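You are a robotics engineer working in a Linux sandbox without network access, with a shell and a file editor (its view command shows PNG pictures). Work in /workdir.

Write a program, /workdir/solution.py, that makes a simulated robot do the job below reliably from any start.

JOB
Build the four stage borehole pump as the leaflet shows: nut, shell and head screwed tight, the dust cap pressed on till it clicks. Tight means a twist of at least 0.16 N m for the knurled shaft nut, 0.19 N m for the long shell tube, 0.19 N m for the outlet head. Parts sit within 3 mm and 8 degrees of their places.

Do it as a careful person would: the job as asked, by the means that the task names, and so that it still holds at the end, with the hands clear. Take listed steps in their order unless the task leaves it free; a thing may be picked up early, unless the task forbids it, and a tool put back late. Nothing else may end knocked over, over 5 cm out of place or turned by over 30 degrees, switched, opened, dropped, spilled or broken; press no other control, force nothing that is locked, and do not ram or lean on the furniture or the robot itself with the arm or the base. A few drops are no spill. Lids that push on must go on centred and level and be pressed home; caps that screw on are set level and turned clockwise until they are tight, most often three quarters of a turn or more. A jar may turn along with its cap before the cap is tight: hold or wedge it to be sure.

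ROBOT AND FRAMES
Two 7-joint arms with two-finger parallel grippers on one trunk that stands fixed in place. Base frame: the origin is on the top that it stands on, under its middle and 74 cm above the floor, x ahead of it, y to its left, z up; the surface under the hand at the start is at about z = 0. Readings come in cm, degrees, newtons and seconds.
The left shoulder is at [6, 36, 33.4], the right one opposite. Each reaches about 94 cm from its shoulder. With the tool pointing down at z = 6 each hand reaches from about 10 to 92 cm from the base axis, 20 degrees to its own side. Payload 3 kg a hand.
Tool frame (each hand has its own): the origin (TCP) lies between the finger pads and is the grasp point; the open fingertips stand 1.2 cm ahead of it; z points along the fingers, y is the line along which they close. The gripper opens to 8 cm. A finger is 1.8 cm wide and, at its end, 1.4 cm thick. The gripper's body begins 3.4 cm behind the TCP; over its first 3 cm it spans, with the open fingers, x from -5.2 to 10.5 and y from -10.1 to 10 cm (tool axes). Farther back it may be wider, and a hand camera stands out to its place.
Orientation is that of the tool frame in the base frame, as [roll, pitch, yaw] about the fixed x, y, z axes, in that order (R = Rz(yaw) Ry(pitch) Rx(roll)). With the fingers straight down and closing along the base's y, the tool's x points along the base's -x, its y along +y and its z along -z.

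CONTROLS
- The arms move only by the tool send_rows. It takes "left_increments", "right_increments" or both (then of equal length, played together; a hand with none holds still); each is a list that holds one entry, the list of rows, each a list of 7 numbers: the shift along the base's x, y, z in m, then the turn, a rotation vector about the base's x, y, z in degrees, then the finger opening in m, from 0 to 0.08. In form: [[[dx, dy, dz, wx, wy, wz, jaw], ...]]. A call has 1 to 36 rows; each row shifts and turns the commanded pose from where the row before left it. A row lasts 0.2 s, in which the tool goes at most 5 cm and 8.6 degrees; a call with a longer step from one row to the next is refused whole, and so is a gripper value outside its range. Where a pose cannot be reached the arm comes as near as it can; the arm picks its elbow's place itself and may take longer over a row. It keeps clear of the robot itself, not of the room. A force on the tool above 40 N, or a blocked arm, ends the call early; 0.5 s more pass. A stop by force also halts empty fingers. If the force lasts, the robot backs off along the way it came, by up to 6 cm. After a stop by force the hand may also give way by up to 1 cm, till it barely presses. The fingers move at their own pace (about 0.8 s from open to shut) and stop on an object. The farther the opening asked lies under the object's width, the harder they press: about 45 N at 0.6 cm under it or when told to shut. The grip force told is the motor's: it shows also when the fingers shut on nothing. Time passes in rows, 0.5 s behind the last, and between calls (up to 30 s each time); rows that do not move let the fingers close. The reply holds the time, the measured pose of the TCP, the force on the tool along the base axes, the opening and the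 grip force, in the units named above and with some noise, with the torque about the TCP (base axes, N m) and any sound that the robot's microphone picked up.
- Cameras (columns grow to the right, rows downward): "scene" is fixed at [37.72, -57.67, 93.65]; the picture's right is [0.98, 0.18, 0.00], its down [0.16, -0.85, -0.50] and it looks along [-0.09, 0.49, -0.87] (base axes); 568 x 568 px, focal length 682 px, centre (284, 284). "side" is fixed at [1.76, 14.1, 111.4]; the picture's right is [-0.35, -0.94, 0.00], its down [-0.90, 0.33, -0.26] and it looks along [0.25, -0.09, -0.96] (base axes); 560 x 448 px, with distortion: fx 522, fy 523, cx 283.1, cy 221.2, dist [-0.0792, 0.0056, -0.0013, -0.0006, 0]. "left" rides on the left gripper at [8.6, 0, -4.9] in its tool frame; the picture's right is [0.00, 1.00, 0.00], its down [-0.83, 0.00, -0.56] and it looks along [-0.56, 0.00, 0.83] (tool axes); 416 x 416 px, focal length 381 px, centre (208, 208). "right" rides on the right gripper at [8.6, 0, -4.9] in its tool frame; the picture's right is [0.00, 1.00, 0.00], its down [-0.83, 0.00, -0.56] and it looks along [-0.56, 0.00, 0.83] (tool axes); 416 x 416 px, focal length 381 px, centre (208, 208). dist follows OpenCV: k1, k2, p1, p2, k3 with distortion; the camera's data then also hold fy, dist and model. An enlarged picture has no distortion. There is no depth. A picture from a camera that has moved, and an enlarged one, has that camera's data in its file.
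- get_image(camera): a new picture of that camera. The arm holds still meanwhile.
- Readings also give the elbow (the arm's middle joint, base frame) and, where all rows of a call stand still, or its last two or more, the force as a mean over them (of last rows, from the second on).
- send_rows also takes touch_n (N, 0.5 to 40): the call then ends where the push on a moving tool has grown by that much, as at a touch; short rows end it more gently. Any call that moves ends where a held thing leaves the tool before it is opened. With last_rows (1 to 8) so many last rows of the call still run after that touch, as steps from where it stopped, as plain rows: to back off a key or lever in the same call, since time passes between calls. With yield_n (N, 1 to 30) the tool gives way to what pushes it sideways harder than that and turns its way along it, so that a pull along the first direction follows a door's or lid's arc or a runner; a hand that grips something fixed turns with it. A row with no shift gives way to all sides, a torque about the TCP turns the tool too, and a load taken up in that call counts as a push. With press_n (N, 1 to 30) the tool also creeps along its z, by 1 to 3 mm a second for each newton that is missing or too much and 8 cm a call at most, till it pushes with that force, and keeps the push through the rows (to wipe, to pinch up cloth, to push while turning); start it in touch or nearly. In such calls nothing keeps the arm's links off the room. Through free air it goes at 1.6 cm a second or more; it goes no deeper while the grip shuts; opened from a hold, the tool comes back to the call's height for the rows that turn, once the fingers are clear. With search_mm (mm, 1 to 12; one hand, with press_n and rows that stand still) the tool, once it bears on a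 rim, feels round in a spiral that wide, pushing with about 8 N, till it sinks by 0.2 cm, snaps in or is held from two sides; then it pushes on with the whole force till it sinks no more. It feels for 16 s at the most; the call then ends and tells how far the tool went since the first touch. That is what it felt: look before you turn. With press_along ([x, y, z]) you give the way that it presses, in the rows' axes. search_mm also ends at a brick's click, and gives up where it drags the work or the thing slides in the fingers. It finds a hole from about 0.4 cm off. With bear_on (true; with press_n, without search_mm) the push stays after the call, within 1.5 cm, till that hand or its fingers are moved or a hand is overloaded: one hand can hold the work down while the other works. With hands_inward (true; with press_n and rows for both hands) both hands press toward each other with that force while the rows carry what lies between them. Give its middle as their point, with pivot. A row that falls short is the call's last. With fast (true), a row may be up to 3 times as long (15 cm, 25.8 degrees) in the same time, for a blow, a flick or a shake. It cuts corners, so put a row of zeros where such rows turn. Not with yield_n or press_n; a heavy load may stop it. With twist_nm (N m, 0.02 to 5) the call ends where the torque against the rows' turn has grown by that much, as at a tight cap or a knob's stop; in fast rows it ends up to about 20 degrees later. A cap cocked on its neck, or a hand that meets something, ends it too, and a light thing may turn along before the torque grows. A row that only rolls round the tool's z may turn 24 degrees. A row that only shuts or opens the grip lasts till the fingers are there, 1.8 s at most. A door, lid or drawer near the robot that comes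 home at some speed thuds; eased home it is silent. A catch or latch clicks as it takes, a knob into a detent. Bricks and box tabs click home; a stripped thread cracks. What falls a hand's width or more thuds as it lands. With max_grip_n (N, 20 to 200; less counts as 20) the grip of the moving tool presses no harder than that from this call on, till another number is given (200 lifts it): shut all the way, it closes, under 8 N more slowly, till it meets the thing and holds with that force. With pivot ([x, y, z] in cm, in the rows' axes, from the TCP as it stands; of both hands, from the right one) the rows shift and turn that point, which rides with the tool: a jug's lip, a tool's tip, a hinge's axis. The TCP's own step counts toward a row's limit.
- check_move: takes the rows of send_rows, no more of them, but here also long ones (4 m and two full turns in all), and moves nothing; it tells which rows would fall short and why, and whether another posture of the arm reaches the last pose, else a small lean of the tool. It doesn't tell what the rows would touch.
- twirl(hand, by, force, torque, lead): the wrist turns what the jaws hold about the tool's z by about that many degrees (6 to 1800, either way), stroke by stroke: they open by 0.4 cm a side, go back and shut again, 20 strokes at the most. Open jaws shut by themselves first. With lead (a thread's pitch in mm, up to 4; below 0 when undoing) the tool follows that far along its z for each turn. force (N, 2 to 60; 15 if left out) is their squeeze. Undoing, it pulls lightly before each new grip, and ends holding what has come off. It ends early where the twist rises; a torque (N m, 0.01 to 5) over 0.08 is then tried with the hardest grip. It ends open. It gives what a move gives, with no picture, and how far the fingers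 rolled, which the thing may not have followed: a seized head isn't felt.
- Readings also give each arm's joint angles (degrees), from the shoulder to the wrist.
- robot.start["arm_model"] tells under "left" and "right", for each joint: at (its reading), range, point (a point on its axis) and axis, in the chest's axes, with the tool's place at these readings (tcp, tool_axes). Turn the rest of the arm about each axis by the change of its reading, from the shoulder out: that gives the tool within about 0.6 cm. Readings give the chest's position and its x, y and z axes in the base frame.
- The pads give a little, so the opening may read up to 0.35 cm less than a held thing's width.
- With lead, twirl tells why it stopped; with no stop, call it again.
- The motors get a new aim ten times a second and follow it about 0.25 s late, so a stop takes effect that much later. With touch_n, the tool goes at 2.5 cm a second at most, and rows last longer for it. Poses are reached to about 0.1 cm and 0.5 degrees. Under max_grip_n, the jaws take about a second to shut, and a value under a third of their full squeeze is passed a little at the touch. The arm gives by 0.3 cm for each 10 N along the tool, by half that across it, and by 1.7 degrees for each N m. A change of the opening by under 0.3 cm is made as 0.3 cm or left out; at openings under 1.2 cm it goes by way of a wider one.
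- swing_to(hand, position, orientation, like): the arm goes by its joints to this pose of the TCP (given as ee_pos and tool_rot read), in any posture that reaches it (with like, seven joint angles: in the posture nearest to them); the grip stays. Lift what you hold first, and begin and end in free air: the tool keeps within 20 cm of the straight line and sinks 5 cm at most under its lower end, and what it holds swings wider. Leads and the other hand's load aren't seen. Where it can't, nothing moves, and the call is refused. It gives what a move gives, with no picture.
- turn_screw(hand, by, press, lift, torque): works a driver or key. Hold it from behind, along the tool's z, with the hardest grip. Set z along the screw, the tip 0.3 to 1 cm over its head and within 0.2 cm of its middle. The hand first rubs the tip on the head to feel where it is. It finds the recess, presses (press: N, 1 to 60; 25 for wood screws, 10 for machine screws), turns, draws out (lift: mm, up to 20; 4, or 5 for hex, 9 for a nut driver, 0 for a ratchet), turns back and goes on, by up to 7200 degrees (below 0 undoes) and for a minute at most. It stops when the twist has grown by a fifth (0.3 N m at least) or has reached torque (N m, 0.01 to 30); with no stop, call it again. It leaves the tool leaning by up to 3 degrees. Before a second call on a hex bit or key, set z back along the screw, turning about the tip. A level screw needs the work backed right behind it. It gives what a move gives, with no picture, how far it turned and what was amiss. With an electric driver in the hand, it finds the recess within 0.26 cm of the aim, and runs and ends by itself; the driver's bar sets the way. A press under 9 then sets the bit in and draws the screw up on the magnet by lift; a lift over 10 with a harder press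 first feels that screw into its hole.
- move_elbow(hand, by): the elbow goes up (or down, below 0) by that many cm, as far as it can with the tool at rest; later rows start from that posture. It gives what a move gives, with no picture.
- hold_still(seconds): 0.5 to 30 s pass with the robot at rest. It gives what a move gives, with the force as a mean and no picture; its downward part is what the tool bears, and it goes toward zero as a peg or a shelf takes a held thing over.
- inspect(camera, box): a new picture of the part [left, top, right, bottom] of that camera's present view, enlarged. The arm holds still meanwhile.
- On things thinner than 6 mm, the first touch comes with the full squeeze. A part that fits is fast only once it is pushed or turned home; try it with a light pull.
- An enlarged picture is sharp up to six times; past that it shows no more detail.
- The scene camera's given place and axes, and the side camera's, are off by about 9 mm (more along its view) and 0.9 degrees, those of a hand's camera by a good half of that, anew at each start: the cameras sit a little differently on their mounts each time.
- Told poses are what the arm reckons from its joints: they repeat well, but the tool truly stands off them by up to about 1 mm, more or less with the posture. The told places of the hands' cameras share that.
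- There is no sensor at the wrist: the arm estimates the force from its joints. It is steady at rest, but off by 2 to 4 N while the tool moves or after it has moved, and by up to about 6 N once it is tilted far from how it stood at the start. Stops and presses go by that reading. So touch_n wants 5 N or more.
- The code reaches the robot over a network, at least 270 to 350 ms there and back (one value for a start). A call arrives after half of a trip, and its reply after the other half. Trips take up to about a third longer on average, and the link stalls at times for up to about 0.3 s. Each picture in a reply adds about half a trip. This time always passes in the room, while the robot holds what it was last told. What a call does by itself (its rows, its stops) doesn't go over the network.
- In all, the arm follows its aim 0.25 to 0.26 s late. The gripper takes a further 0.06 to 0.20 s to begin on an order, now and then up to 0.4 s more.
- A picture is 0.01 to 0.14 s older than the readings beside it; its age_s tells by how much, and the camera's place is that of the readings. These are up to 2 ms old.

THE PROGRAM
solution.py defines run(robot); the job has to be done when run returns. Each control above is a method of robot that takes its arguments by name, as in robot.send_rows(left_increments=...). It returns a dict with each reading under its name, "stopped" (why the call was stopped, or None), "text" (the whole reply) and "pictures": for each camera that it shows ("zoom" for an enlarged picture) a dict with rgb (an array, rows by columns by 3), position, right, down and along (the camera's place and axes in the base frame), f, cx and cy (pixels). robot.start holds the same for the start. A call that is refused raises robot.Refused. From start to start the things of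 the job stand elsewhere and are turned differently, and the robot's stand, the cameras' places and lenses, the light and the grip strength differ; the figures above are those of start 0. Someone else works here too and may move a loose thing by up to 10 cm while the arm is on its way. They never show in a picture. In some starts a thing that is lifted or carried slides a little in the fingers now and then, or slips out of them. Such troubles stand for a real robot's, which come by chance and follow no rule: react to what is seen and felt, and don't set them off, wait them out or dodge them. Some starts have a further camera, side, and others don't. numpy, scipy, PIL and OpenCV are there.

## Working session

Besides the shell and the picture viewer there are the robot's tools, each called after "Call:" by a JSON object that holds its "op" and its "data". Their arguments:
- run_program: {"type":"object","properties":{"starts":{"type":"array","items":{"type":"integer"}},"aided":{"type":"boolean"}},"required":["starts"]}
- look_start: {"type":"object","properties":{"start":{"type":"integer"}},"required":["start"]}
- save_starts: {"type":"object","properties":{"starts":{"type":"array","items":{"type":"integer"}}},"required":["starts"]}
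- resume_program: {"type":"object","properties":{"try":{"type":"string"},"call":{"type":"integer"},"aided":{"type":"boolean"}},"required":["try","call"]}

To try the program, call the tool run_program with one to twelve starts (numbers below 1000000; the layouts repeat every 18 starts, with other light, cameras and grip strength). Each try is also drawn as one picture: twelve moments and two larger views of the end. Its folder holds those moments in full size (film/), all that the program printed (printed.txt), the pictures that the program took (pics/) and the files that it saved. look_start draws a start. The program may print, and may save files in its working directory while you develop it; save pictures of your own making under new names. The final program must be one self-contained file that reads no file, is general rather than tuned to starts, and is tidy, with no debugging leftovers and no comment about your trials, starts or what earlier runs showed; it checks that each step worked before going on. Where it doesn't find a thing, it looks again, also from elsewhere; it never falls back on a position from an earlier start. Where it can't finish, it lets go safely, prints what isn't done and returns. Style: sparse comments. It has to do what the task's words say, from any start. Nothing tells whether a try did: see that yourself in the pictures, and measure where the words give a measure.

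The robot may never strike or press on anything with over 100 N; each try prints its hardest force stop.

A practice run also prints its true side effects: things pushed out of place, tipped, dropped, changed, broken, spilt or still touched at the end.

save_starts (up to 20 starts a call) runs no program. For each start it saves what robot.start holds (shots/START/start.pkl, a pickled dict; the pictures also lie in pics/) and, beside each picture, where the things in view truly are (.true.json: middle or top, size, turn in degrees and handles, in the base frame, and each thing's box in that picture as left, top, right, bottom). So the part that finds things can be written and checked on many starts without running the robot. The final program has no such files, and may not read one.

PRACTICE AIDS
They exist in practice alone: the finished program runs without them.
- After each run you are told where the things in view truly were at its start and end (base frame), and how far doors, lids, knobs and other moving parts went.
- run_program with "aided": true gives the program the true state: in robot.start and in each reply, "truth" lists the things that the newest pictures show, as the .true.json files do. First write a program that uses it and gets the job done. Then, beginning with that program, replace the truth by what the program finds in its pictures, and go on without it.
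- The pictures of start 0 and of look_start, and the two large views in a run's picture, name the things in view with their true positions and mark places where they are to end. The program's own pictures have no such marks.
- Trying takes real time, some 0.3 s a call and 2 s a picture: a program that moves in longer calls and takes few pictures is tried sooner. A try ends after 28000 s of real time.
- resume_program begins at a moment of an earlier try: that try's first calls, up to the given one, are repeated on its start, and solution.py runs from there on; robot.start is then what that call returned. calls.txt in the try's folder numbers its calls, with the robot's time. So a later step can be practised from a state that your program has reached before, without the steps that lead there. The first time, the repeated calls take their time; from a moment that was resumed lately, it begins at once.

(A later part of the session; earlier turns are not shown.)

```bash
cd /workdir && wc -l src/*.py && cat src/a_head.py src/b_arm.py src/c_room.py
```

```text
    58 src/a_head.py
   141 src/b_arm.py
    90 src/c_room.py
   192 src/d_fit.py
   103 src/e_parts.py
   229 src/f_bot.py
   230 src/g_find.py
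   209 src/h_eyes.py
   371 src/i_hands.py
   369 src/j_job.py
  1992 total
"""Builds the four stage borehole pump. Lengths in cm, angles in degrees, base frame."""
import heapq
import itertools
from collections import Counter

import cv2
import numpy as np
from scipy import ndimage
from scipy.optimize import linear_sum_assignment
from scipy.spatial.transform import Rotation

HANDS = ('left', 'right')
UP = np.array([0.0, 0.0, 1.0])


class Trouble(Exception):
    """A step did not work."""


def unit(v):
    return v / np.maximum(np.linalg.norm(v, axis=-1, keepdims=True), 1e-12)


def dot(a, b):
    return (a * b).sum(-1)


def wrap(angle, period=360.0):
    return (angle + period / 2) % period - period / 2


def turn(rotvec):
    return Rotation.from_rotvec(np.array(rotvec, float), degrees=True).as_matrix()


def rotvec(R):
    return Rotation.from_matrix(R).as_rotvec(degrees=True)


def heading(yaw):
    return np.array([np.cos(np.radians(yaw)), np.sin(np.radians(yaw)), 0.0])


def downward(yaw, lean=0.0):
    """Fingers down, the camera looking towards yaw; a positive lean lifts the camera."""
    return turn([0, 0, yaw]) @ turn([0, lean, 0]) @ np.diag([-1.0, 1.0, -1.0])


def tipped(R, axis, onto):
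    """R turned the shortest way till its axis points along onto."""
    axis = R @ axis
    return turn(unit(np.cross(axis, onto)) * np.degrees(np.arccos(np.clip(axis @ onto, -1, 1)))) @ R


def yaw_of(R):
    return np.degrees(np.arctan2(-R[0, 1], R[1, 1]))


# ---------------------------------------------------------------- arms and obstacles

JOINT_AXES = np.array([[0, 0, 1], [0, 1, 0], [0, 0, 1], [0, 1, 0], [1, 0, 0], [0, 1, 0], [0, 0, -1]], float)
JOINT_STEPS = np.array([[0, 0, 0], [0, 0, 0], [0, 0, 31.6], [8.25, 0, 0], [38.4, 0, 8.25], [0, 0, 0], [8.8, 0, 0]])
SQUARE = np.array([0, 0, 0, 90, 0, 90, 0.0])
WRIST_TO_TCP, STRAIGHT_ELBOW = 20.7, 26.8
# Balls that cover the links in the square posture: link, offset from its joint, radius. One arm mirrors the other.
LINK_BALLS = np.array([
    [0, 0, -7, 0, 6], [0, 0, -2, -1, 6.3], [0, 0, -3, -7, 6], [0, 0, 0, -13, 6],
    [1, 0, 7, 0, 6], [1, 0, 2, 1, 6.3], [1, 0, 3, 7, 6], [1, 0, 0, 13, 6], [1, 0, 0, 18, 6],
    [2, 0, 0, -9, 6], [2, 4, 2, -4, 5.8], [2, 8, 5.5, 0, 5.6], [3, 0, -5.5, 0, 5.6], [3, 0, 0, 0, 5.8],
    [3, 4, -2, 4.5, 5.8], [3, 9.5, 0, 8, 6], [4, -23, 0, 0, 6], [4, -18, 4, 0, 5.2], [4, -13, 8, 0, 4.2],
    [4, -7, 9, 0, 4.2], [4, 0, 7.5, 0, 5.4], [5, 0, 0, 0, 5.6], [5, 4.5, 0, 0, 5.4], [5, 8.8, 0, 4.5, 5.4],
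    [5, 8.8, 0, -1, 5], [6, 0, 0, -6.5, 5]])
HAND_BALLS = np.array(
    [[0, y, z, 2.3] for y in np.linspace(-8.2, 8.2, 7) for z in (-5.3, -8.8)]
    + [[0, -7, -12.8, 2.6], [0, 7, -12.8, 2.6], [-3.5, 0, -5.9, 2.25], [9.4, 0, -6.0, 2.2], [6.8, 0, -7.5, 1.2],
       [4.4, 0, -8.6, 1.4]])


def hand_balls(opening, load=None):
    """Balls in the tool frame that cover the hand, its fingers and what it holds."""
    fingers = [[x, side * (opening / 2 + y), z, r] for side in (-1, 1)
               for x, y, z, r in ((-0.3, 0.7, 0.45, 0.8), (0.3, 0.7, 0.45, 0.8), (0, 1.1, -0.9, 1.2), (0, 1.6, -2.4, 1.3))]
    return np.vstack([HAND_BALLS, fingers] + ([load] if load is not None else []))


def ball_gaps(a, b):
    """Least gap between the balls a (..., n, 4) and b (m, 4), for each ball of a."""
    squares = dot(a[..., :3], a[..., :3])[..., None] + dot(b[:, :3], b[:, :3]) - 2 * a[..., :3] @ b[:, :3].T
    return (np.sqrt(np.maximum(squares, 0)) - b[:, 3]).min(-1) - a[..., 3]


def box_gaps(balls, low, high):
    outside = np.maximum(np.subtract(low, balls[..., :3]), balls[..., :3] - high)
    return np.linalg.norm(np.maximum(outside, 0), axis=-1) + np.minimum(outside.max(-1), 0) - balls[..., 3]


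def post_gaps(balls, posts):
    """Least gap to upright cylinders (x, y, radius, top)."""
    posts = np.asarray(posts, float)
    side = np.hypot(balls[..., 0, None] - posts[:, 0], balls[..., 1, None] - posts[:, 1]) - posts[:, 2]
    over = balls[..., 2, None] - posts[:, 3]
    gaps = np.hypot(np.maximum(side, 0), np.maximum(over, 0)) + np.minimum(np.maximum(side, over), 0)
    return gaps.min(-1) - balls[..., 3]


def placed(balls, p, R):
    """Tool frame balls at tool poses p (..., 3), R (..., 3, 3)."""
    centres = p[..., None, :] + balls[:, :3] @ np.swapaxes(R, -1, -2)
    return np.concatenate([centres, np.broadcast_to(balls[:, 3:], centres.shape[:-1] + (1,))], -1)


class Arm:
    def __init__(self, start, hand):
        model = start['arm_model'][hand]
        self.shoulder = np.add(model['point'][0], start['chest position'])
        self.low, self.high = np.array(model['range']).T
        mirror = np.sign(model['axis'][0][2])
        self.signs = np.array([mirror, 1, mirror, 1, mirror, 1, mirror])
        self.offsets = LINK_BALLS[:, None, 1:4] * [1, mirror, 1]

    def frames(self, q):
        angles = np.radians(np.asarray(q) * self.signs - SQUARE)
        R = np.broadcast_to(np.eye(3), angles.shape[:-1] + (3, 3))
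        p = self.shoulder
        points, turns = [], []
        for i, axis in enumerate(JOINT_AXES):
            K = np.cross(np.eye(3), axis)
            a = angles[..., i, None, None]
            p = p + R @ JOINT_STEPS[i]
            R = R @ (np.eye(3) + np.sin(a) * K + (1 - np.cos(a)) * (K @ K))
            points.append(p)
            turns.append(R)
        return np.stack(points, -2), np.stack(turns, -3)

    def shape(self, q):
        """The tool's place and axes and the links' balls."""
        points, turns = self.frames(q)
        link = LINK_BALLS[:, 0].astype(int)
        centres = points[..., link, :] + dot(turns[..., link, :, :], self.offsets)
        balls = np.concatenate([centres, np.broadcast_to(LINK_BALLS[:, 4:], centres.shape[:-1] + (1,))], -1)
        R = turns[..., 6, :, :] * [-1, 1, -1]
        return points[..., 6, :] + WRIST_TO_TCP * R[..., 2], R, balls

    def slack(self, q):
        return np.minimum(q - self.low, self.high - q).min(-1)

    def postures(self, p, R, step=4.0):
        """All postures that reach a pose, sampled along the last joint."""
        q7 = np.radians(np.tile(np.arange(-210, 210, step), 2))[:, None]
        branch = np.repeat([1, -1], len(q7) // 2)
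        offset = -np.cos(q7) * R[:, 0] + np.sin(q7) * R[:, 1]
        axis6 = np.sin(q7) * R[:, 0] + np.cos(q7) * R[:, 1]
        wrist = p - WRIST_TO_TCP * R[:, 2] - 8.8 * offset - self.shoulder
        upper, fore = np.hypot(31.6, 8.25), np.hypot(38.4, 8.25)
        with np.errstate(invalid='ignore'):
            q4 = np.arccos((dot(wrist, wrist) - upper ** 2 - fore ** 2) / (2 * upper * fore))
            q4 += np.arctan2(8.25, 31.6) + np.arctan2(8.25, 38.4)
            c, s = np.cos(q4)[:, None], np.sin(q4)[:, None]
            along, across = 38.4 + 31.6 * c + 8.25 * s, 8.25 + 31.6 * s - 8.25 * c
            a, b = dot(wrist, offset), wrist @ R[:, 2]
            phi = np.arctan2(b, a) + branch * np.arccos(along[:, 0] / np.hypot(a, b))
            f = np.cos(phi)[:, None] * offset + np.sin(phi)[:, None] * R[:, 2]
            n = (wrist - along * f) / across
            u, m = c * f + s * n, s * f - c * n
            q1, q2 = np.arctan2(u[:, 1], u[:, 0]), np.arccos(u[:, 2])
        axis2 = np.stack([-np.sin(q1), np.cos(q1), 0 * q1], -1)
        axis4 = np.cross(u, m)
        q3 = np.arctan2(dot(np.cross(axis2, axis4), u), dot(axis2, axis4))
        q5 = np.arctan2(dot(np.cross(axis4, axis6), f), dot(axis4, axis6))
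        q = np.degrees(np.stack([q1, q2, q3, q4, q5, np.pi / 2 - phi, q7[:, 0]], -1))
        q = np.vstack([q, q * [1, -1, 1, 1, 1, 1, 1] + [180, 0, 180, 0, 0, 0, 0]])
        q[:, :6] = wrap(q[:, :6])
        q *= self.signs
        return q[self.slack(q) > 3]

    def follow(self, q, p, R, step=2.0):
        """Postures on a straight way of the tool, with the least joint motion; None if out of reach."""
        p0, R0, _ = self.shape(q)
        swing = rotvec(R @ R0.T)
        count = int(max(np.linalg.norm(p - p0) / step, np.linalg.norm(swing) / (4 * step))) + 1
        way = [np.array(q, float)]
        for t in np.linspace(0, 1, count + 1)[1:]:
            q = way[-1]
            for _ in range(4):
                points, turns = self.frames(q)
                tool = turns[6] * [-1, 1, -1]
                tcp = points[6] + WRIST_TO_TCP * tool[:, 2]
                axes = dot(turns, JOINT_AXES[:, None]) * self.signs[:, None]
                J = np.hstack([np.cross(axes, tcp - points), 30 * axes]).T
                miss = np.r_[p0 + t * (p - p0) - tcp, 30 * np.radians(rotvec(turn(t * swing) @ R0 @ tool.T))]
                q = q + np.degrees(J.T @ np.linalg.solve(J @ J.T + 0.3 * np.eye(6), miss))
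                if np.linalg.norm(miss) < 0.5:
                    break
            if np.linalg.norm(miss) > 0.5 or self.slack(q) < 1.5 or q[3] < STRAIGHT_ELBOW + 4:
                return None
            way.append(q)
        return np.array(way)


LEAFLET_SLOPE, LEAFLET_HEIGHT = np.radians(64), 29


class Room:
    """What the arms have to keep clear of."""

    def __init__(self, arms):
        self.arms = arms
        self.wall_y = arms['left'].shoulder[1] + 14
        self.wall_x = 72.0
        self.leaflet = (50.0, -35.0, 45.0)
        self.plate = (25, -15, 0), (55, 25, 1.2)
        self.pump = [(40, 4, 15, 20)]
        self.bolts, self.things = [], []
        self.feet = [(arm.shoulder[0], arm.shoulder[1], r, top) for arm in arms.values() for r, top in ((7.4, 6), (6.3, 16))]
        self.feet.append((0, 0, 5.3, 8))
        self.blocks = [((-11, -2.8, 0), (7.5, 2.8, 11))]
        for arm in arms.values():
            x, y, _ = arm.shoulder
            self.blocks += [((x - 16, y - 9.6, 0), (x + 1, y + 9.6, 2.5)), ((x - 14, y - 7.5, 0), (x, y + 7.5, 11))]
        self.mast = np.array([[-1.5 - 0.18 * z, 0, 9 + z, 3.4] for z in range(0, 90, 4)])

    def admit(self, balls):
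        """The walls lie beyond what the robot takes up."""
        self.wall_x, self.wall_y = np.maximum((balls[:, :2] + balls[:, 3:]).max(0) + 2, (self.wall_x, self.wall_y))

    def settle(self, base, yaw):
        """The leaflet leans behind the pump, and the walls lie beyond it."""
        x, y, _ = base
        half = 5.55 * np.abs(heading(yaw)).sum()
        self.wall_x, self.wall_y = max(self.wall_x, x + 36), max(self.wall_y, y + 57)
        self.leaflet = (x + 14.5, y - 22, y + 22)
        self.plate = (x - half, y - half, 0), (x + half, y + half, 0.55)
        self.bolts = [(*(base + 6.2 * heading(yaw + a))[:2], 0.5, 1.0) for a in range(45, 360, 90)]
        self.pump = [(x, y, 2.85, 7), (x, y, 0.55, SHAFT_TOP)]

    def shows(self, picture, thing):
        """Whether a thing lies where parts can, with nothing known between it and the camera."""
        ray = np.linspace(np.r_[thing.middle(), 0], np.r_[picture.p, 0], 40)[:-8]
        gaps = np.minimum.reduce([self.fixed_gaps(ray), self.stand_gaps(ray), ball_gaps(ray, picture.arms) + 1])
        return ray[0, 0] > -6 and ray[0, 1] > -62 and gaps.min() > 0

    def off_plate(self, thing):
        return box_gaps(np.r_[thing.middle()[:2], 0, 0], *self.plate)

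    def fixed_gaps(self, balls):
        x, y, z, r = np.moveaxis(balls, -1, 0)
        foot, y0, y1 = self.leaflet
        slope = (foot - x) * np.sin(LEAFLET_SLOPE) + z * np.cos(LEAFLET_SLOPE)
        beside = np.maximum(y0 - y, y - y1)
        face = np.maximum(slope, z - LEAFLET_HEIGHT)
        leaflet = np.hypot(np.maximum(face, 0), np.maximum(beside, 0)) + np.minimum(np.maximum(face, beside), 0)
        gaps = np.minimum.reduce([leaflet, self.wall_y - y, self.wall_x - x, x + 27]) - r
        return np.minimum.reduce([gaps, box_gaps(balls, *self.plate), post_gaps(balls, self.pump + self.bolts)])

    def stand_gaps(self, balls):
        return np.minimum.reduce([post_gaps(balls, self.feet), ball_gaps(balls, self.mast)]
                                 + [box_gaps(balls, *block) for block in self.blocks])

    def loose_gaps(self, balls, skip=None):
        posts = [post for thing in self.things if thing is not skip for post in thing.posts()]
        gaps = np.full(balls.shape[:-1], 8.0)
        low = balls[..., 2] - balls[..., 3] < 14
        if posts and low.any():
            gaps[low] = post_gaps(balls[low], posts)
        return gaps

    def hand_gap(self, balls, skip=None):
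        """Clearance of a placed hand; its body has to stay off the bench, and well off the robot's stand."""
        body = np.arange(balls.shape[-2]) < len(HAND_BALLS)
        return np.minimum.reduce([self.fixed_gaps(balls), self.loose_gaps(balls, skip), self.stand_gaps(balls) - 2.3 * body,
                                  np.where(body, balls[..., 2] - balls[..., 3], np.inf)]).min(-1)

    def gap(self, hand, q, tool, other, skip=None):
        """Clearance of the postures q (n, 7), with more asked of the links than of the hand; and that to the other arm."""
        p, R, links = self.arms[hand].shape(q)
        held = placed(tool, p, R)
        free = links[:, 4:]
        around = np.minimum.reduce([self.fixed_gaps(free[:, 3:]).min(-1), self.stand_gaps(free[:, 3:]).min(-1) - 1,
                                    self.loose_gaps(free, skip).min(-1), (free[..., 2] - free[..., 3]).min(-1)])
        around = np.minimum(around, (self.wall_y - links[:, 7:, 1] - links[:, 7:, 3]).min(-1))
        front = np.concatenate([links[:, 19:], held], 1)
        own = np.linalg.norm(front[:, :, None, :3] - links[:, None, :9, :3], axis=-1)
        own = (own - front[:, :, None, 3] - links[:, None, :9, 3]).min((1, 2))
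        fore = np.linalg.norm(held[:, :, None, :3] - links[:, None, 16:21, :3], axis=-1)
        fore = (fore - held[:, :, None, 3] - links[:, None, 16:21, 3]).min((1, 2))
        apart = ball_gaps(np.concatenate([links, held], 1), other).min(-1)
        return np.minimum.reduce([self.hand_gap(held, skip), around - 1, own - 0.5, fore + 1, apart - 5]), apart
```

```bash
cd /workdir && cat src/f_bot.py
```

```text
# ---------------------------------------------------------------- motion

SWING_APART = 9.5


def strain(arm, q):
    """How awkward postures are."""
    tight = np.maximum(20 - np.minimum(q - arm.low, arm.high - q), 0)
    stretch = np.maximum(STRAIGHT_ELBOW + 30 - q[..., 3], 0)
    return ((tight ** 2).sum(-1) + stretch ** 2) / 200 + (np.abs(q[..., 2]) + np.abs(q[..., 4])) / 60 + (q[..., 4] / 60) ** 2


class Body:
    """The robot, its last readings and what it knows of the room."""

    def __init__(self, robot):
        self.robot = robot
        self.last = robot.start
        self.arms = {hand: Arm(robot.start, hand) for hand in HANDS}
        self.room = Room(self.arms)
        self.aim = {hand: self.pose(hand) for hand in HANDS}
        self.jaw = {hand: self.width(hand) for hand in HANDS}
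        self.load = dict.fromkeys(HANDS)
        self.stations, self.sounds = {}, []
        for hand in HANDS:
            self.room.admit(self.balls(hand, self.joints(hand)))
        self.parked = {'left': np.array([0, -32, 0, 115, 0, 90, -20.0]), 'right': np.array([-40, -30, 0, 136, 0, 74, 0.0])}

    def pose(self, hand):
        return (np.array(self.last[hand + '_ee_pos']),
                Rotation.from_euler('xyz', self.last[hand + '_tool_rot'], degrees=True).as_matrix())

    def joints(self, hand):
        return np.array(self.last[hand + '_joint angles'])

    def width(self, hand):
        return self.last[hand + '_grip_width']

    def twist(self, hand):
        return self.last[hand + '_wrist_torque'][2]

    def balls(self, hand, q):
        p, R, links = self.arms[hand].shape(q)
        return np.vstack([links, placed(hand_balls(self.width(hand), self.load[hand]), p, R)])

    def call(self, name, **arguments):
        try:
            self.last = getattr(self.robot, name)(**arguments)
        except self.robot.Refused as refusal:
            raise Trouble(f'{name} was refused: {refusal}') from None
        self.sounds += [line for line in self.last['text'].splitlines() if line.startswith('heard')]
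        return self.last

    def rows(self, hand, rows, **options):
        """Plays rows of shift (cm) and turn; returns why they were stopped, or None."""
        for first in range(0, len(rows), 36):
            part = np.array(rows[first:first + 36], float)
            sent = [[*(row[:3] / 100).tolist(), *row[3:].tolist(), min(self.jaw[hand], 8) / 100] for row in part]
            reply = self.call('send_rows', **{hand + '_increments': [sent]}, **options)
            p, R = self.aim[hand]
            for row in part:
                p, R = p + row[:3], turn(row[3:]) @ R
            short = 'press_n' not in options and np.linalg.norm(p - self.pose(hand)[0]) > 1
            self.aim[hand] = self.pose(hand) if reply['stopped'] or short or 'press_n' in options else (p, R)
            if reply['stopped'] or short:
                return reply['stopped'] or f'the {hand} hand fell short'
        return None

    def steps(self, hand, p, R=None, step=3.0):
        p0, R0 = self.aim[hand]
        shift, swing = p - p0, np.zeros(3) if R is None else rotvec(R @ R0.T)
        count = int(max(np.linalg.norm(shift) / step, np.linalg.norm(swing) / 8)) + 1
        return [np.r_[shift, swing] / count] * count

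    def line(self, hand, p, R=None, step=3.0, **options):
        return self.rows(hand, self.steps(hand, p, R, step), **options)

    def trim(self, hand, p, R):
        """Works off what the arm lacks of a pose."""
        for _ in range(3):
            at, turned = self.pose(hand)
            if np.linalg.norm(p - at) < 0.045 and np.linalg.norm(rotvec(R @ turned.T)) < 0.35:
                return
            self.line(hand, self.aim[hand][0] + 0.8 * (p - at), turn(0.8 * rotvec(R @ turned.T)) @ self.aim[hand][1])

    def grip(self, hand, opening, **options):
        self.jaw[hand] = opening
        self.rows(hand, [np.zeros(6)], **options)
        return self.width(hand)

    def gaps(self, hand, q, skip=None, opening=None, alone=False):
        """Clearance of postures, overall and to the other arm; alone takes that one as parked."""
        other = HANDS[hand == 'left']
        balls = self.balls(other, self.parked[other] if alone else self.joints(other))
        tool = hand_balls(self.width(hand) if opening is None else opening, self.load[hand])
        return self.room.gap(hand, np.atleast_2d(q), tool, balls, skip)

    def postures(self, hand, p, R, need=0.5, **options):
        """Clear postures for a pose, the best first, with their costs."""
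        arm = self.arms[hand]
        q = arm.postures(p, R, 2.0)
        q = q[np.argsort(strain(arm, q))[:24]]
        if not len(q):
            return q, np.zeros(0)
        gap, apart = self.gaps(hand, q, **options)
        cost = strain(arm, q) + 0.3 * np.maximum(3 - gap, 0) + 2 * np.maximum(1 - gap, 0) + 0.1 * np.maximum(SWING_APART - apart, 0)
        order = [i for i in np.argsort(cost) if gap[i] > need]
        return q[order], cost[order]

    def clear(self, hand, q, margin, apart=0.0):
        """Whether a run of postures keeps a margin, of which less is asked near ends that are tight themselves."""
        gap, between = self.gaps(hand, q)
        travel = np.abs(q - q[0]).max(1)
        ends = np.minimum(gap[0] + travel / 30, gap[-1] + (travel[-1] - travel) / 30) - 0.3
        return bool((gap >= np.minimum(margin, ends)).all() and between.min() > apart)

    def clear_swing(self, hand, a, b, margin, shunned):
        if any(np.abs(end - q).max() < 4 for q in shunned for end in (a, b)):
            return False
        t = np.linspace(0, 1, int(np.abs(b - a).max() / 2.5) + 3)[:, None]
        q = a + t * (b - a)
        p, R, _ = self.arms[hand].shape(q)
        if (np.linalg.norm(p - p[0] - t * (p[-1] - p[0]), axis=1).max() > 16 or p[:, 2].min() < min(p[[0, -1], 2]) - 3
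                or R[:, 2, 2].max() > R[[0, -1], 2, 2].max() + 0.25):
            return False
        return self.clear(hand, q, margin, SWING_APART)

    def waypoints(self, hand):
        if hand not in self.stations:
            arm, found = self.arms[hand], []
            for reach, bearing, z, yaw in itertools.product((36, 52), range(-110, 111, 22), (15, 26, 40), (-70, 0, 70)):
                q = arm.postures(arm.shoulder * [1, 1, 0] + reach * heading(bearing) + z * UP, downward(bearing + yaw))
                if len(q):
                    elbow = arm.frames(q)[0][:, 3, 1]
                    found.append(q[np.argmin(strain(arm, q) + 0.3 * np.maximum(elbow - self.room.wall_y + 12, 0))])
            self.stations[hand] = np.array(found)
        return self.stations[hand]

    def escapes(self, hand, q, margin, tries):
        """A tree of clear straight ways from q, as postures and the index of each one's parent."""
        arm, chance = self.arms[hand], np.random.default_rng(tries)
        p, R, _ = arm.shape(q)
        out, home = unit((p - arm.shoulder) * [1, 1, 0]), unit(([36, arm.shoulder[1] / 4, 0] - p) * [1, 1, 0])
        shifts = [8 * UP, 16 * UP, 26 * UP, 10 * out + 5 * UP, 14 * out + 18 * UP, -10 * R[:, 2] + 2 * UP, -12 * out + 8 * UP]
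        shifts += [length * home + rise * UP for length, rise in ((7, 3), (14, 2), (14, 8), (22, 5), (22, 16), (30, 12))]
        if self.load[hand] is not None:
            shifts += [8 * heading(bearing) for bearing in range(0, 360, 60)]
        nodes, parents, scores = [q], [None], [0.0]
        for i in range(len(shifts) + tries):
            if i < len(shifts):
                parent, shift, swing = 0, shifts[i], np.zeros(3)
            else:
                parent = int(np.argmax(scores + chance.normal(0, 4, len(scores))))
                shift, swing = chance.normal(0, 7, 3) + 3 * UP, chance.normal(0, 1, 3) * [8, 8, 20]
            p, R, _ = arm.shape(nodes[parent])
            way = arm.follow(nodes[parent], p + shift, turn(swing) @ R)
            if way is not None and self.clear(hand, way, margin):
                gap, apart = self.gaps(hand, way[-1])
                if gap[0] > margin:
                    nodes.append(way[-1])
                    parents.append(parent)
                    scores.append(min(gap[0], 6) + min(apart[0], 14) - strain(arm, way[-1]))
        return nodes, parents

    def route(self, hand, goal, margin, tries, shunned):
        """Legs (straight or not, posture) to the goal, by a lazy search over waypoints; None if there is no way."""
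        arm, start = self.arms[hand], self.joints(hand)
        way = arm.follow(start, *arm.shape(goal)[:2]) if np.abs(goal - start).max() < 45 else None
        if way is not None and np.abs(way[-1] - goal).max() < 12 and self.clear(hand, way, margin):
            return [(True, goal)]
        if self.clear_swing(hand, start, goal, margin, shunned):
            return [(False, goal)]
        (exits, after), (entries, before) = (self.escapes(hand, q, margin, tries) for q in (start, goal))
        stations, end = self.waypoints(hand), len(exits)
        nodes = np.vstack([*exits, *entries, stations[self.gaps(hand, stations)[0] > margin]])
        straight = {(a, b) for b, a in enumerate(after) if b} | {(end + a, end + b) for a, b in enumerate(before) if a}
        cost = np.linalg.norm((nodes[:, None] - nodes) * [1, 1, 0.8, 1, 0.5, 0.5, 0.3], axis=-1) + 20
        if self.load[hand] is not None:
            cost += 4 * np.maximum(arm.shape(nodes)[0][:, 2] - 18, 0)
        usable = np.flatnonzero(self.gaps(hand, nodes)[1] > SWING_APART)
        queue, reached = [(0.0, 0.0, [0])], set()
        for _ in range(600):
            while queue and queue[0][2][-1] in reached:
                heapq.heappop(queue)
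            if not queue:
                break
            _, spent, path = heapq.heappop(queue)
            node = path[-1]
            if node and tuple(path[-2:]) not in straight and not self.clear_swing(hand, *nodes[path[-2:]], margin, shunned):
                continue
            if node == end:
                return [(leg in straight, nodes[leg[1]]) for leg in zip(path, path[1:])]
            reached.add(node)
            for other in {b for a, b in straight if a == node} | set(usable if node in usable else ()):
                total = spent + cost[node, other]
                heapq.heappush(queue, (total + 1.3 * cost[other, end] * (other != end), total, path + [int(other)]))
        return None

    def travel(self, hand, goal):
        shunned = []
        for _ in range(8):
            routes = (self.route(hand, goal, *effort, shunned) for effort in ((2.0, 0), (2.0, 40), (0.7, 0), (0.7, 120)))
            route = next(filter(None, routes), None)
            for straight, q in route or ():
                p, R, _ = self.arms[hand].shape(q)
                if straight:
                    stopped = self.line(hand, p, R)
                else:
                    angles = Rotation.from_matrix(R).as_euler('xyz', degrees=True)
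                    try:
                        reply = self.call('swing_to', hand=hand, position=p.tolist(), orientation=angles.tolist(), like=q.tolist())
                    except Trouble:
                        shunned += [q] + [self.joints(hand)] * (len(shunned) > 0)
                        break
                    stopped = reply['stopped']
                    self.aim[hand] = self.pose(hand) if stopped else (p, R)
                if stopped:
                    raise Trouble(stopped)
            else:
                if route:
                    return
                break
        raise Trouble(f'no clear way for the {hand} arm')

    def park(self, hand):
        if np.abs(self.joints(hand) - self.parked[hand]).max() > 12:
            self.travel(hand, self.parked[hand])
```

```bash
cd /workdir && cat src/i_hands.py
```

```text
# ---------------------------------------------------------------- picking and placing

# Leans of the hand with what each costs. At 45 degrees the shaft passes the palm, so a part can be lowered far down it.
LEVEL = {0: 0.0}
STEEP = {0: 0.0, 20: 0.6, -20: 0.6, 32: 1.0, -27: 1.2, 45: 1.2, 50: 1.6, 55: 2.0}
DEEP = {45: 0.0, 50: 0.6, 55: 1.5}
BACKWARD = {-45: 0.0}
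HOVER, LIFT = 8.0, 1.5


def grasp_pose(thing, yaw, lean):
    R = downward(yaw, lean)
    pad = R @ [-0.7 * np.clip(lean / 40, -1, 1), 0, 1.2] * [1, 1, 0]
    tip = 1.2 * abs(R[2, 2]) + 0.9 * abs(R[2, 0])
    if thing.upright():
        return thing.middle() * [1, 1, 0] - pad + (thing.p[2] + GRIPS[thing.kind][1] + tip - 0.3 * (lean < -40)) * UP, R
    waist = thing.p + WAISTS[thing.kind][1] * thing.R[:, 2]
    return waist + max(thing.floor + 0.2 + tip - waist[2], 0.1) * (UP - pad / tip), R


def righting_grasps(thing):
    """Grasps of a part that is not upright, as (cost, yaw, lean); those cost least that let it be set down the straightest."""
    tilt = thing.tilt()
    low, high = (-60, 90) if thing.kind == 'tube' else (-32, 58)
    sides = itertools.product(range(0, 360, 10), (-1, 1)) if tilt > 175 else [(thing.bearing(), -1), (thing.bearing() + 180, 1)]
    for (yaw, sense), lean in itertools.product(sides, (-31, -27, -12, 0, 20, 35, 45, 50, 56)):
        after = lean + sense * tilt
        short = max(low - after, after - high, 0)
        if short < 125 and ball_gaps(placed(HAND_BALLS, *grasp_pose(thing, yaw, lean)), thing.balls()).min() > -0.2:
            yield short / 6 + abs(after) / 60 + 0.4 * (not -30 < lean < 48), yaw, lean


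def opening_for(span):
    return min(span + 1.8, 8.0)


class Hands(Eyes):
    def __init__(self, robot):
        super().__init__(robot)
        self.span, self.failed = 0.0, []

    def has_failed(self, thing, hand, yaw, lean):
        """Whether a like approach to the part's place has come to nothing before."""
        return any((hand, lean) == (other, tilt) and abs(wrap(yaw - turned)) < 25 and np.linalg.norm(place - thing.middle()) < 1.5
                   for place, other, turned, tilt in self.failed)

    def approach(self, hand, q, thing, opening):
        """The posture at which a clear way to the grasp at q begins, or None."""
        arm = self.arms[hand]
        p, R, _ = arm.shape(q)
        rise = arm.follow(q, p + LIFT * UP, R)
        for steep in (0, 0.7, 3) if rise is not None else ():
            way = arm.follow(rise[-1], p + LIFT * UP + (HOVER - LIFT) * unit(steep * UP - R[:, 2]), R)
            if way is not None and self.gaps(hand, way, thing, opening, True)[0].min() > 0.4:
                return way[-1]
        return None

    def best_grasp(self, thing, leans, limit=np.inf):
        """The handiest grasp under a limit of cost, as (cost, hand, yaw, lean, posture above it), or None."""
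        best, opening = None, opening_for(thing.span())
        ways = [(extra, yaw, lean) for lean, extra in leans.items() for yaw in range(0, 360, 10)]
        for extra, yaw, lean in ways if thing.upright() else sorted(righting_grasps(thing)):
            p, R = grasp_pose(thing, yaw, lean)
            if extra > limit or self.room.hand_gap(placed(hand_balls(opening), p, R), thing) < 0.25:
                continue
            for hand in HANDS:
                if self.has_failed(thing, hand, yaw, lean):
                    continue
                postures, costs = self.postures(hand, p, R, 0.25, skip=thing, opening=opening, alone=True)
                for q, cost in zip(postures[:6:2], costs[:6:2] + extra + 0.3 * (hand != self.hand)):
                    above = self.approach(hand, q, thing, opening) if cost < limit else None
                    if above is not None:
                        best, limit = (cost, hand, yaw, lean, above), cost
        return best

    def choose(self, things, leans):
        """The handiest of the things with its grasp, or None."""
        best = None
        for thing in things:
            grasp = self.best_grasp(thing, leans, best[1][0] if best else np.inf)
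            best = (thing, grasp) if grasp else best
            if thing.either_way and not thing.upright():
                thing.swap_ends()
                grasp = self.best_grasp(thing, leans, best[1][0] if best else np.inf)
                best = (thing, grasp) if grasp else best
                if not grasp:
                    thing.swap_ends()
        return best

    def reachable(self, hand, *places):
        shifts = np.diff([self.aim[hand][0], *places], axis=0) / 100
        rows = [[*shift.tolist(), 0, 0, 0, min(self.jaw[hand], 8) / 100] for shift in shifts]
        return 'fall short' not in self.robot.check_move(**{hand + '_increments': [rows]})['text']

    def holds(self):
        return abs(self.width(self.hand) + 0.2 - self.span) < 0.5 and self.last[self.hand + '_finger_force'] > 8

    def take(self, thing, grasp):
        """One try at a grasp; tells whether the thing is in hand."""
        _, hand, yaw, lean, above = grasp
        print('==', thing.kind, thing.p.round(1), round(thing.tilt()), np.round(grasp[0], 2), hand, round(yaw), lean, above.round())  # dev
        self.failed.append((thing.middle(), hand, yaw, lean))
        self.span = thing.span()
        try:
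            self.use(hand)
            self.grip(hand, opening_for(self.span))
            self.travel(hand, above)
        except Trouble:
            print('amiss: no way')  # dev
            return False
        picture = self.snap(hand, thing.middle(), np.hypot(thing.shape.radius, thing.shape.height / 2) + 1.5)
        seen, support = locate(thing, picture, range(0, 60, 12) if thing.kind == 'impeller' and thing.upright() else [0])
        print('located', thing.kind, seen.middle().round(2), (seen.middle() - thing.middle()).round(2), round(support, 2))  # dev
        if support < (0.27 if thing.studied or thing.kind == 'tube' else 0.5):
            print('amiss: unseen')  # dev
            self.look_again(thing)
            return False
        thing.p, thing.R = seen.p, seen.R
        if 4 <= thing.tilt() <= 175:
            yaw += wrap(thing.bearing() - yaw, 180)
        p, R = grasp_pose(thing, yaw, lean)
        hover, goal = self.aim[hand][0], p + picture.drift
        if not self.reachable(hand, goal + LIFT * UP, goal):
            print('amiss: barred')  # dev
            return False
        if self.line(hand, goal + LIFT * UP, R, 1.0, touch_n=9) or self.line(hand, goal, R, 0.5, touch_n=9):
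            print('amiss: blocked')  # dev
            self.line(hand, hover)
            return False
        self.trim(hand, goal, R)
        self.grip(hand, 0, max_grip_n=200)
        if self.holds():
            self.failed.pop()
            self.rows(hand, [np.r_[LIFT / 3 * UP, 0, 0, 0]] * 3)
        if self.holds():
            self.line(hand, hover, step=1.5)
        if not self.holds():
            print('amiss: lost')  # dev
            self.grip(hand, opening_for(self.span))
            self.line(hand, hover)
            self.look_again(thing)
            return False
        self.room.things.remove(thing)
        thing.p, thing.R = (thing.p - p) @ R, R.T @ thing.R
        self.held, self.load[hand] = thing, thing.balls()
        return True

    def way_to_drag(self, thing):
        """A hand, its posture above a part, its pose on it and a shift towards the open bench, or None."""
        start = thing.middle() * [1, 1, 0] + max(thing.posts()[0][3] - 1.2, thing.floor + 0.5) * UP

        def merit(shift):
            balls = np.array([[*(start + t * shift)[:2], 3, thing.shape.radius] for t in np.linspace(0, 1, 7)])
            gaps = np.minimum.reduce([self.room.fixed_gaps(balls), self.room.stand_gaps(balls), self.room.loose_gaps(balls, thing) + 2])
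            return min(gaps[-1], 7) + 4 * min(gaps.min() - min(gaps[0], 0), 0) - np.linalg.norm(start + shift - [34, 0, 0]) / 10

        shifts = [shift for length in (8, 4) for shift in sorted((length * heading(a) for a in range(0, 360, 20)), key=merit)[:-6:-1]]
        spots = [0 * UP] + [0.7 * thing.shape.radius * heading(a) for a in range(0, 360, 60)]
        for spot, roll, lean, yaw in itertools.product(spots, (0, 20, -20), (0, 20, -12, -20, 35, -28, 45), range(0, 360, 15)):
            R = downward(yaw, lean) @ turn([roll, 0, 0])
            p = start + spot - R @ [-0.7 * np.clip(lean / 40, -1, 1), 0, 1.2]
            if self.room.hand_gap(placed(hand_balls(0), p, R), thing) < 0.2:
                continue
            for hand in (hand for hand in HANDS if not self.has_failed(thing, hand, yaw, lean)):
                for q in self.postures(hand, p, R, 0.2, skip=thing, opening=0, alone=True)[0][:1]:
                    above = self.approach(hand, q, thing, 0)
                    for shift in shifts if above is not None else ():
                        way = self.arms[hand].follow(q, p + shift, R)
                        if way is not None and self.gaps(hand, way, thing, 0, True)[0].min() > 0.1:
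                            self.failed.append((thing.middle(), hand, yaw, lean))
                            return hand, above, p, R, shift
        return None

    def drag(self, thing):
        """Draws a part out of its place with the closed fingertips on its top."""
        way = self.way_to_drag(thing)
        if way is None:
            if not self.failed:
                raise Trouble(f'no way to take the {thing.kind}')
            self.failed = []
            return self.look_again(thing)
        hand, above, p, R, shift = way
        print('== drag', thing.kind, shift.round(1), hand, rotvec(R).round())  # dev
        self.use(hand)
        self.grip(hand, 0)
        self.travel(hand, above)
        if not self.line(hand, p + 2 * UP, R, 1.0, touch_n=9):
            self.line(hand, p * [1, 1, 0] + (thing.floor + 1.7) * UP, R, 0.2, touch_n=6)
            before = self.aim[hand][0]
            self.rows(hand, [np.zeros(6)] * 3 + [np.r_[shift / 30, 0, 0, 0]] * 30, press_n=7, press_along=[0, 0, -1], touch_n=16)
            thing.p = thing.p + (self.aim[hand][0] - before) * [1, 1, 0]
        self.line(hand, self.aim[hand][0] + 5 * UP, step=1.0)
        self.look_again(thing)

    def make_room(self, wanted):
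        """Puts a neighbour aside that is in the way of the hand, or else draws the part out of its place."""
        things = self.room.things

        def apart(thing):
            return min(np.linalg.norm(thing.middle() - other.middle()) for other in wanted)

        near = sorted((thing for thing in things if thing not in wanted and apart(thing) < 22), key=apart)[:6]
        for gone in [[thing] for thing in near] + [near[:count] for count in range(2, len(near) + 1)]:
            self.room.things = [thing for thing in things if thing not in gone]
            helps = self.choose(wanted, STEEP)
            self.room.things = things
            choice = helps and self.choose(gone, STEEP)
            if choice:
                print('== aside')  # dev
                if self.take(*choice):
                    self.set_down(avoid=helps[0].p)
                return
        self.drag(wanted[0])

    def fetch(self, kind, leans):
        """Takes an upright part at one of the leans; one that lies, or stands badly, is first stood elsewhere."""
        for _ in range(24):
            wanted = [thing for thing in self.room.things if thing.kind == kind]
            if not wanted:
                self.search(kind)
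                continue
            choice = self.choose(wanted, leans)
            final = choice and choice[0].upright()
            choice = choice or self.choose(wanted, STEEP)
            if not choice:
                self.make_room(wanted)
            elif self.take(*choice):
                if final:
                    return
                self.set_down()
        raise Trouble(f'could not take a {kind}')

    def in_hand(self, picture):
        """Refines how the held part sits between the fingers; tells whether that is known and near to what it was."""
        thing, (p, R) = self.held, picture.tool
        neck = np.clip(([0, 0, 0.5] - thing.p) @ thing.R[:, 2], 0, thing.shape.height)

        def seat(x):
            Q = turn([x[3], x[4], 0]) @ thing.R @ turn([0, 0, x[5]])
            return thing.p + neck * (thing.R - Q)[:, 2] + x[:3], Q

        edges = sight(picture, thing.shape, lambda x: (p + R @ seat(x)[0], R @ seat(x)[1]))
        reaches = (0.3, 0.2, 0.15, 0.1, 0.06, 0.04, 0.025, 0.02)
        x, support = fit([edges], np.zeros(6), [0.2, 0.05, 0.1, 0.4, 0.6, 8], reaches[2:])
        slid, better = max((fit([edges], [0, 0, 0, 0, tilt, 0], [0.5, 0.05, 0.5, 1, 8, 8], reaches)
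                            for tilt in np.linspace(-18, 18, 5 + 2 * int(neck / 4))), key=lambda result: result[1])
        print('   tight', x.round(2), round(support, 2), 'loose', slid.round(2), round(better, 2))  # dev
        if better > support + 0.06:
            x, support = slid, better
        print('in hand', thing.kind, x.round(2), round(support, 2))  # dev
        if support > 0.35:
            thing.p, thing.R = seat(x)
            self.load[self.hand] = thing.balls()
        return support > 0.35 and np.linalg.norm(x[:3]) < 0.7 and abs(x[4]) < 7

    def pose_for(self, foot, yaw):
        """The tool pose near a yaw that has the held part upright with its foot at a place."""
        thing = self.held
        R = tipped(downward(yaw), thing.R[:, 2], UP)
        if thing.kind == 'impeller':
            x, y, _ = R @ thing.R[:, 0]
            R = turn([0, 0, wrap(self.base_yaw + self.phase - np.degrees(np.arctan2(y, x)), 60)]) @ R
        return foot - R @ thing.p, R

    def way_to(self, pose, depth, at_pump):
        """The handiest way to lower the hand by depth to pose(yaw), as (cost, yaw, posture at its top), or None."""
        hand, best = self.hand, None
        arm = self.arms[hand]
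        for yaw in range(0, 360, 20):
            p, R = pose(yaw)
            p = p + depth * UP
            postures, costs = self.postures(hand, p, R, 0.2)
            for q, cost in zip(postures[:6:2], costs[:6:2] + np.abs(postures[:6:2] - self.joints(hand)).max(1) / 150):
                way = arm.follow(q, p - depth * UP, R) if best is None or cost < best[0] else None
                if way is not None and self.sweep_gap(way, at_pump) > (0.5 if at_pump else 0.2):
                    cost += strain(arm, way[-1]) / 2
                    best = (cost, yaw, q) if best is None or cost < best[0] else best
        return best

    def sweep_gap(self, way, at_pump):
        """Clearance of the arm without its load; at the pump the hand may come near to that."""
        pump, load = self.room.pump, self.load[self.hand]
        self.room.pump, self.load[self.hand] = [(*pump[0][:2], 0, 0)] if at_pump else pump, None
        gap = self.gaps(self.hand, way)[0].min()
        self.room.pump, self.load[self.hand] = pump, load
        return gap

    def carry(self, q):
        """Takes the held part to a posture; tells whether it is still in hand."""
        try:
            self.travel(self.hand, q)
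        except Trouble:
            if self.holds():
                raise
        return self.holds()

    def let_go(self, opening):
        self.grip(self.hand, opening)
        self.held = self.load[self.hand] = None

    def give_up(self):
        """Opens and lifts a hand that has lost its part; returns where that happened."""
        print('amiss: slipped out')  # dev
        self.let_go(opening_for(self.span))
        self.line(self.hand, self.aim[self.hand][0] + 5 * UP, touch_n=9)
        return self.pose(self.hand)[0]

    def free_spots(self, radius, avoid=None):
        """Free places of the bench, the handiest first."""
        spots = np.array([[x, y, 0.0] for x in range(22, 50, 4) for y in range(-44, 45, 4)])
        balls = np.column_stack([spots + 3 * UP, np.full(len(spots), radius)])
        free = np.minimum.reduce([self.room.loose_gaps(balls), self.room.fixed_gaps(balls) - 4, self.room.stand_gaps(balls) - 8])
        if avoid is not None:
            free = np.minimum(free, np.linalg.norm(spots - avoid, axis=1) - 20)
        handy = np.minimum(free, 8) - np.linalg.norm(spots - [38, 0.6 * self.arms[self.hand].shoulder[1], 0], axis=1) / 6
        return spots[[i for i in np.argsort(-handy) if free[i] > 2][:40]]

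    def landing(self, tilt):
        """The hand's turn that brings the held part nearest to a tilt on the bench, the height of the part's middle, and the miss."""
        thing, balls = self.held, hand_balls(self.span)
        spare = np.where(np.arange(len(balls)) < len(HAND_BALLS), 0.45, 0.0)

        def option(R):
            sag = thing.shape.sag(R @ thing.R)
            drop = max(((thing.middle() - balls[:, :3]) @ R[2] + balls[:, 3] + spare).max() - sag, 0)
            return R, sag + drop, abs(np.degrees(np.arccos(np.clip(R[2] @ thing.R[:, 2], -1, 1))) - tilt) + 25 * drop

        turns = [downward(0, lean) for lean in range(-60, 96)]
        turns += [tipped(R, thing.R[:, 2], UP) for R in turns if R[2] @ thing.R[:, 2] > 0.99]
        return min(map(option, turns), key=lambda option: option[2])

    def set_down(self, tilt=0, avoid=None):
        """Puts the held part on a free place of the bench, as near to a tilt as the hand allows."""
        hand, thing = self.hand, self.held

        def pose(yaw):
            turned = turn([0, 0, yaw]) @ R
            return spot + height * UP - turned @ thing.middle(), turned

        self.in_hand(self.snap(hand))
        R, height, miss = self.landing(tilt)
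        ways = []
        for rank, spot in enumerate(self.free_spots(max(thing.shape.radius, thing.shape.height / 2 * (tilt + miss > 10)), avoid)):
            way = self.way_to(pose, 5, False)
            ways += [(way[0] + rank / 10, spot, *way[1:])] if way else []
            if ways and min(way[0] for way in ways) < 2 + rank / 10:
                break
        if not ways:
            raise Trouble(f'no place for the {thing.kind}')
        _, spot, yaw, above = min(ways, key=lambda way: way[0])
        if self.carry(above):
            self.in_hand(self.snap(hand))
            R, height, miss = self.landing(tilt)
            p, R = pose(yaw)
            print('set down', thing.kind, spot, 'tilt', round(np.degrees(np.arccos(np.clip(R[2] @ thing.R[:, 2], -1, 1)))), 'miss', round(miss, 1))  # dev
            self.line(hand, p + 1.2 * UP, R, 1.0, touch_n=9)
        if not self.holds():
            return self.search(thing.kind, self.give_up())
        self.line(hand, p - 0.6 * (miss < 3) * UP, R, 0.2, touch_n=6)
        self.let_go(opening_for(self.span))
        self.line(hand, p + 5 * UP, step=1.0)
        thing.p, thing.R = p + R @ thing.p, R @ thing.R
        thing.studied, thing.floor = False, 0.0
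        self.room.things.append(thing)
        if tilt:
            thing.swap_ends()
            thing.either_way = False
        if miss >= 3:
            self.look_again(thing)
```

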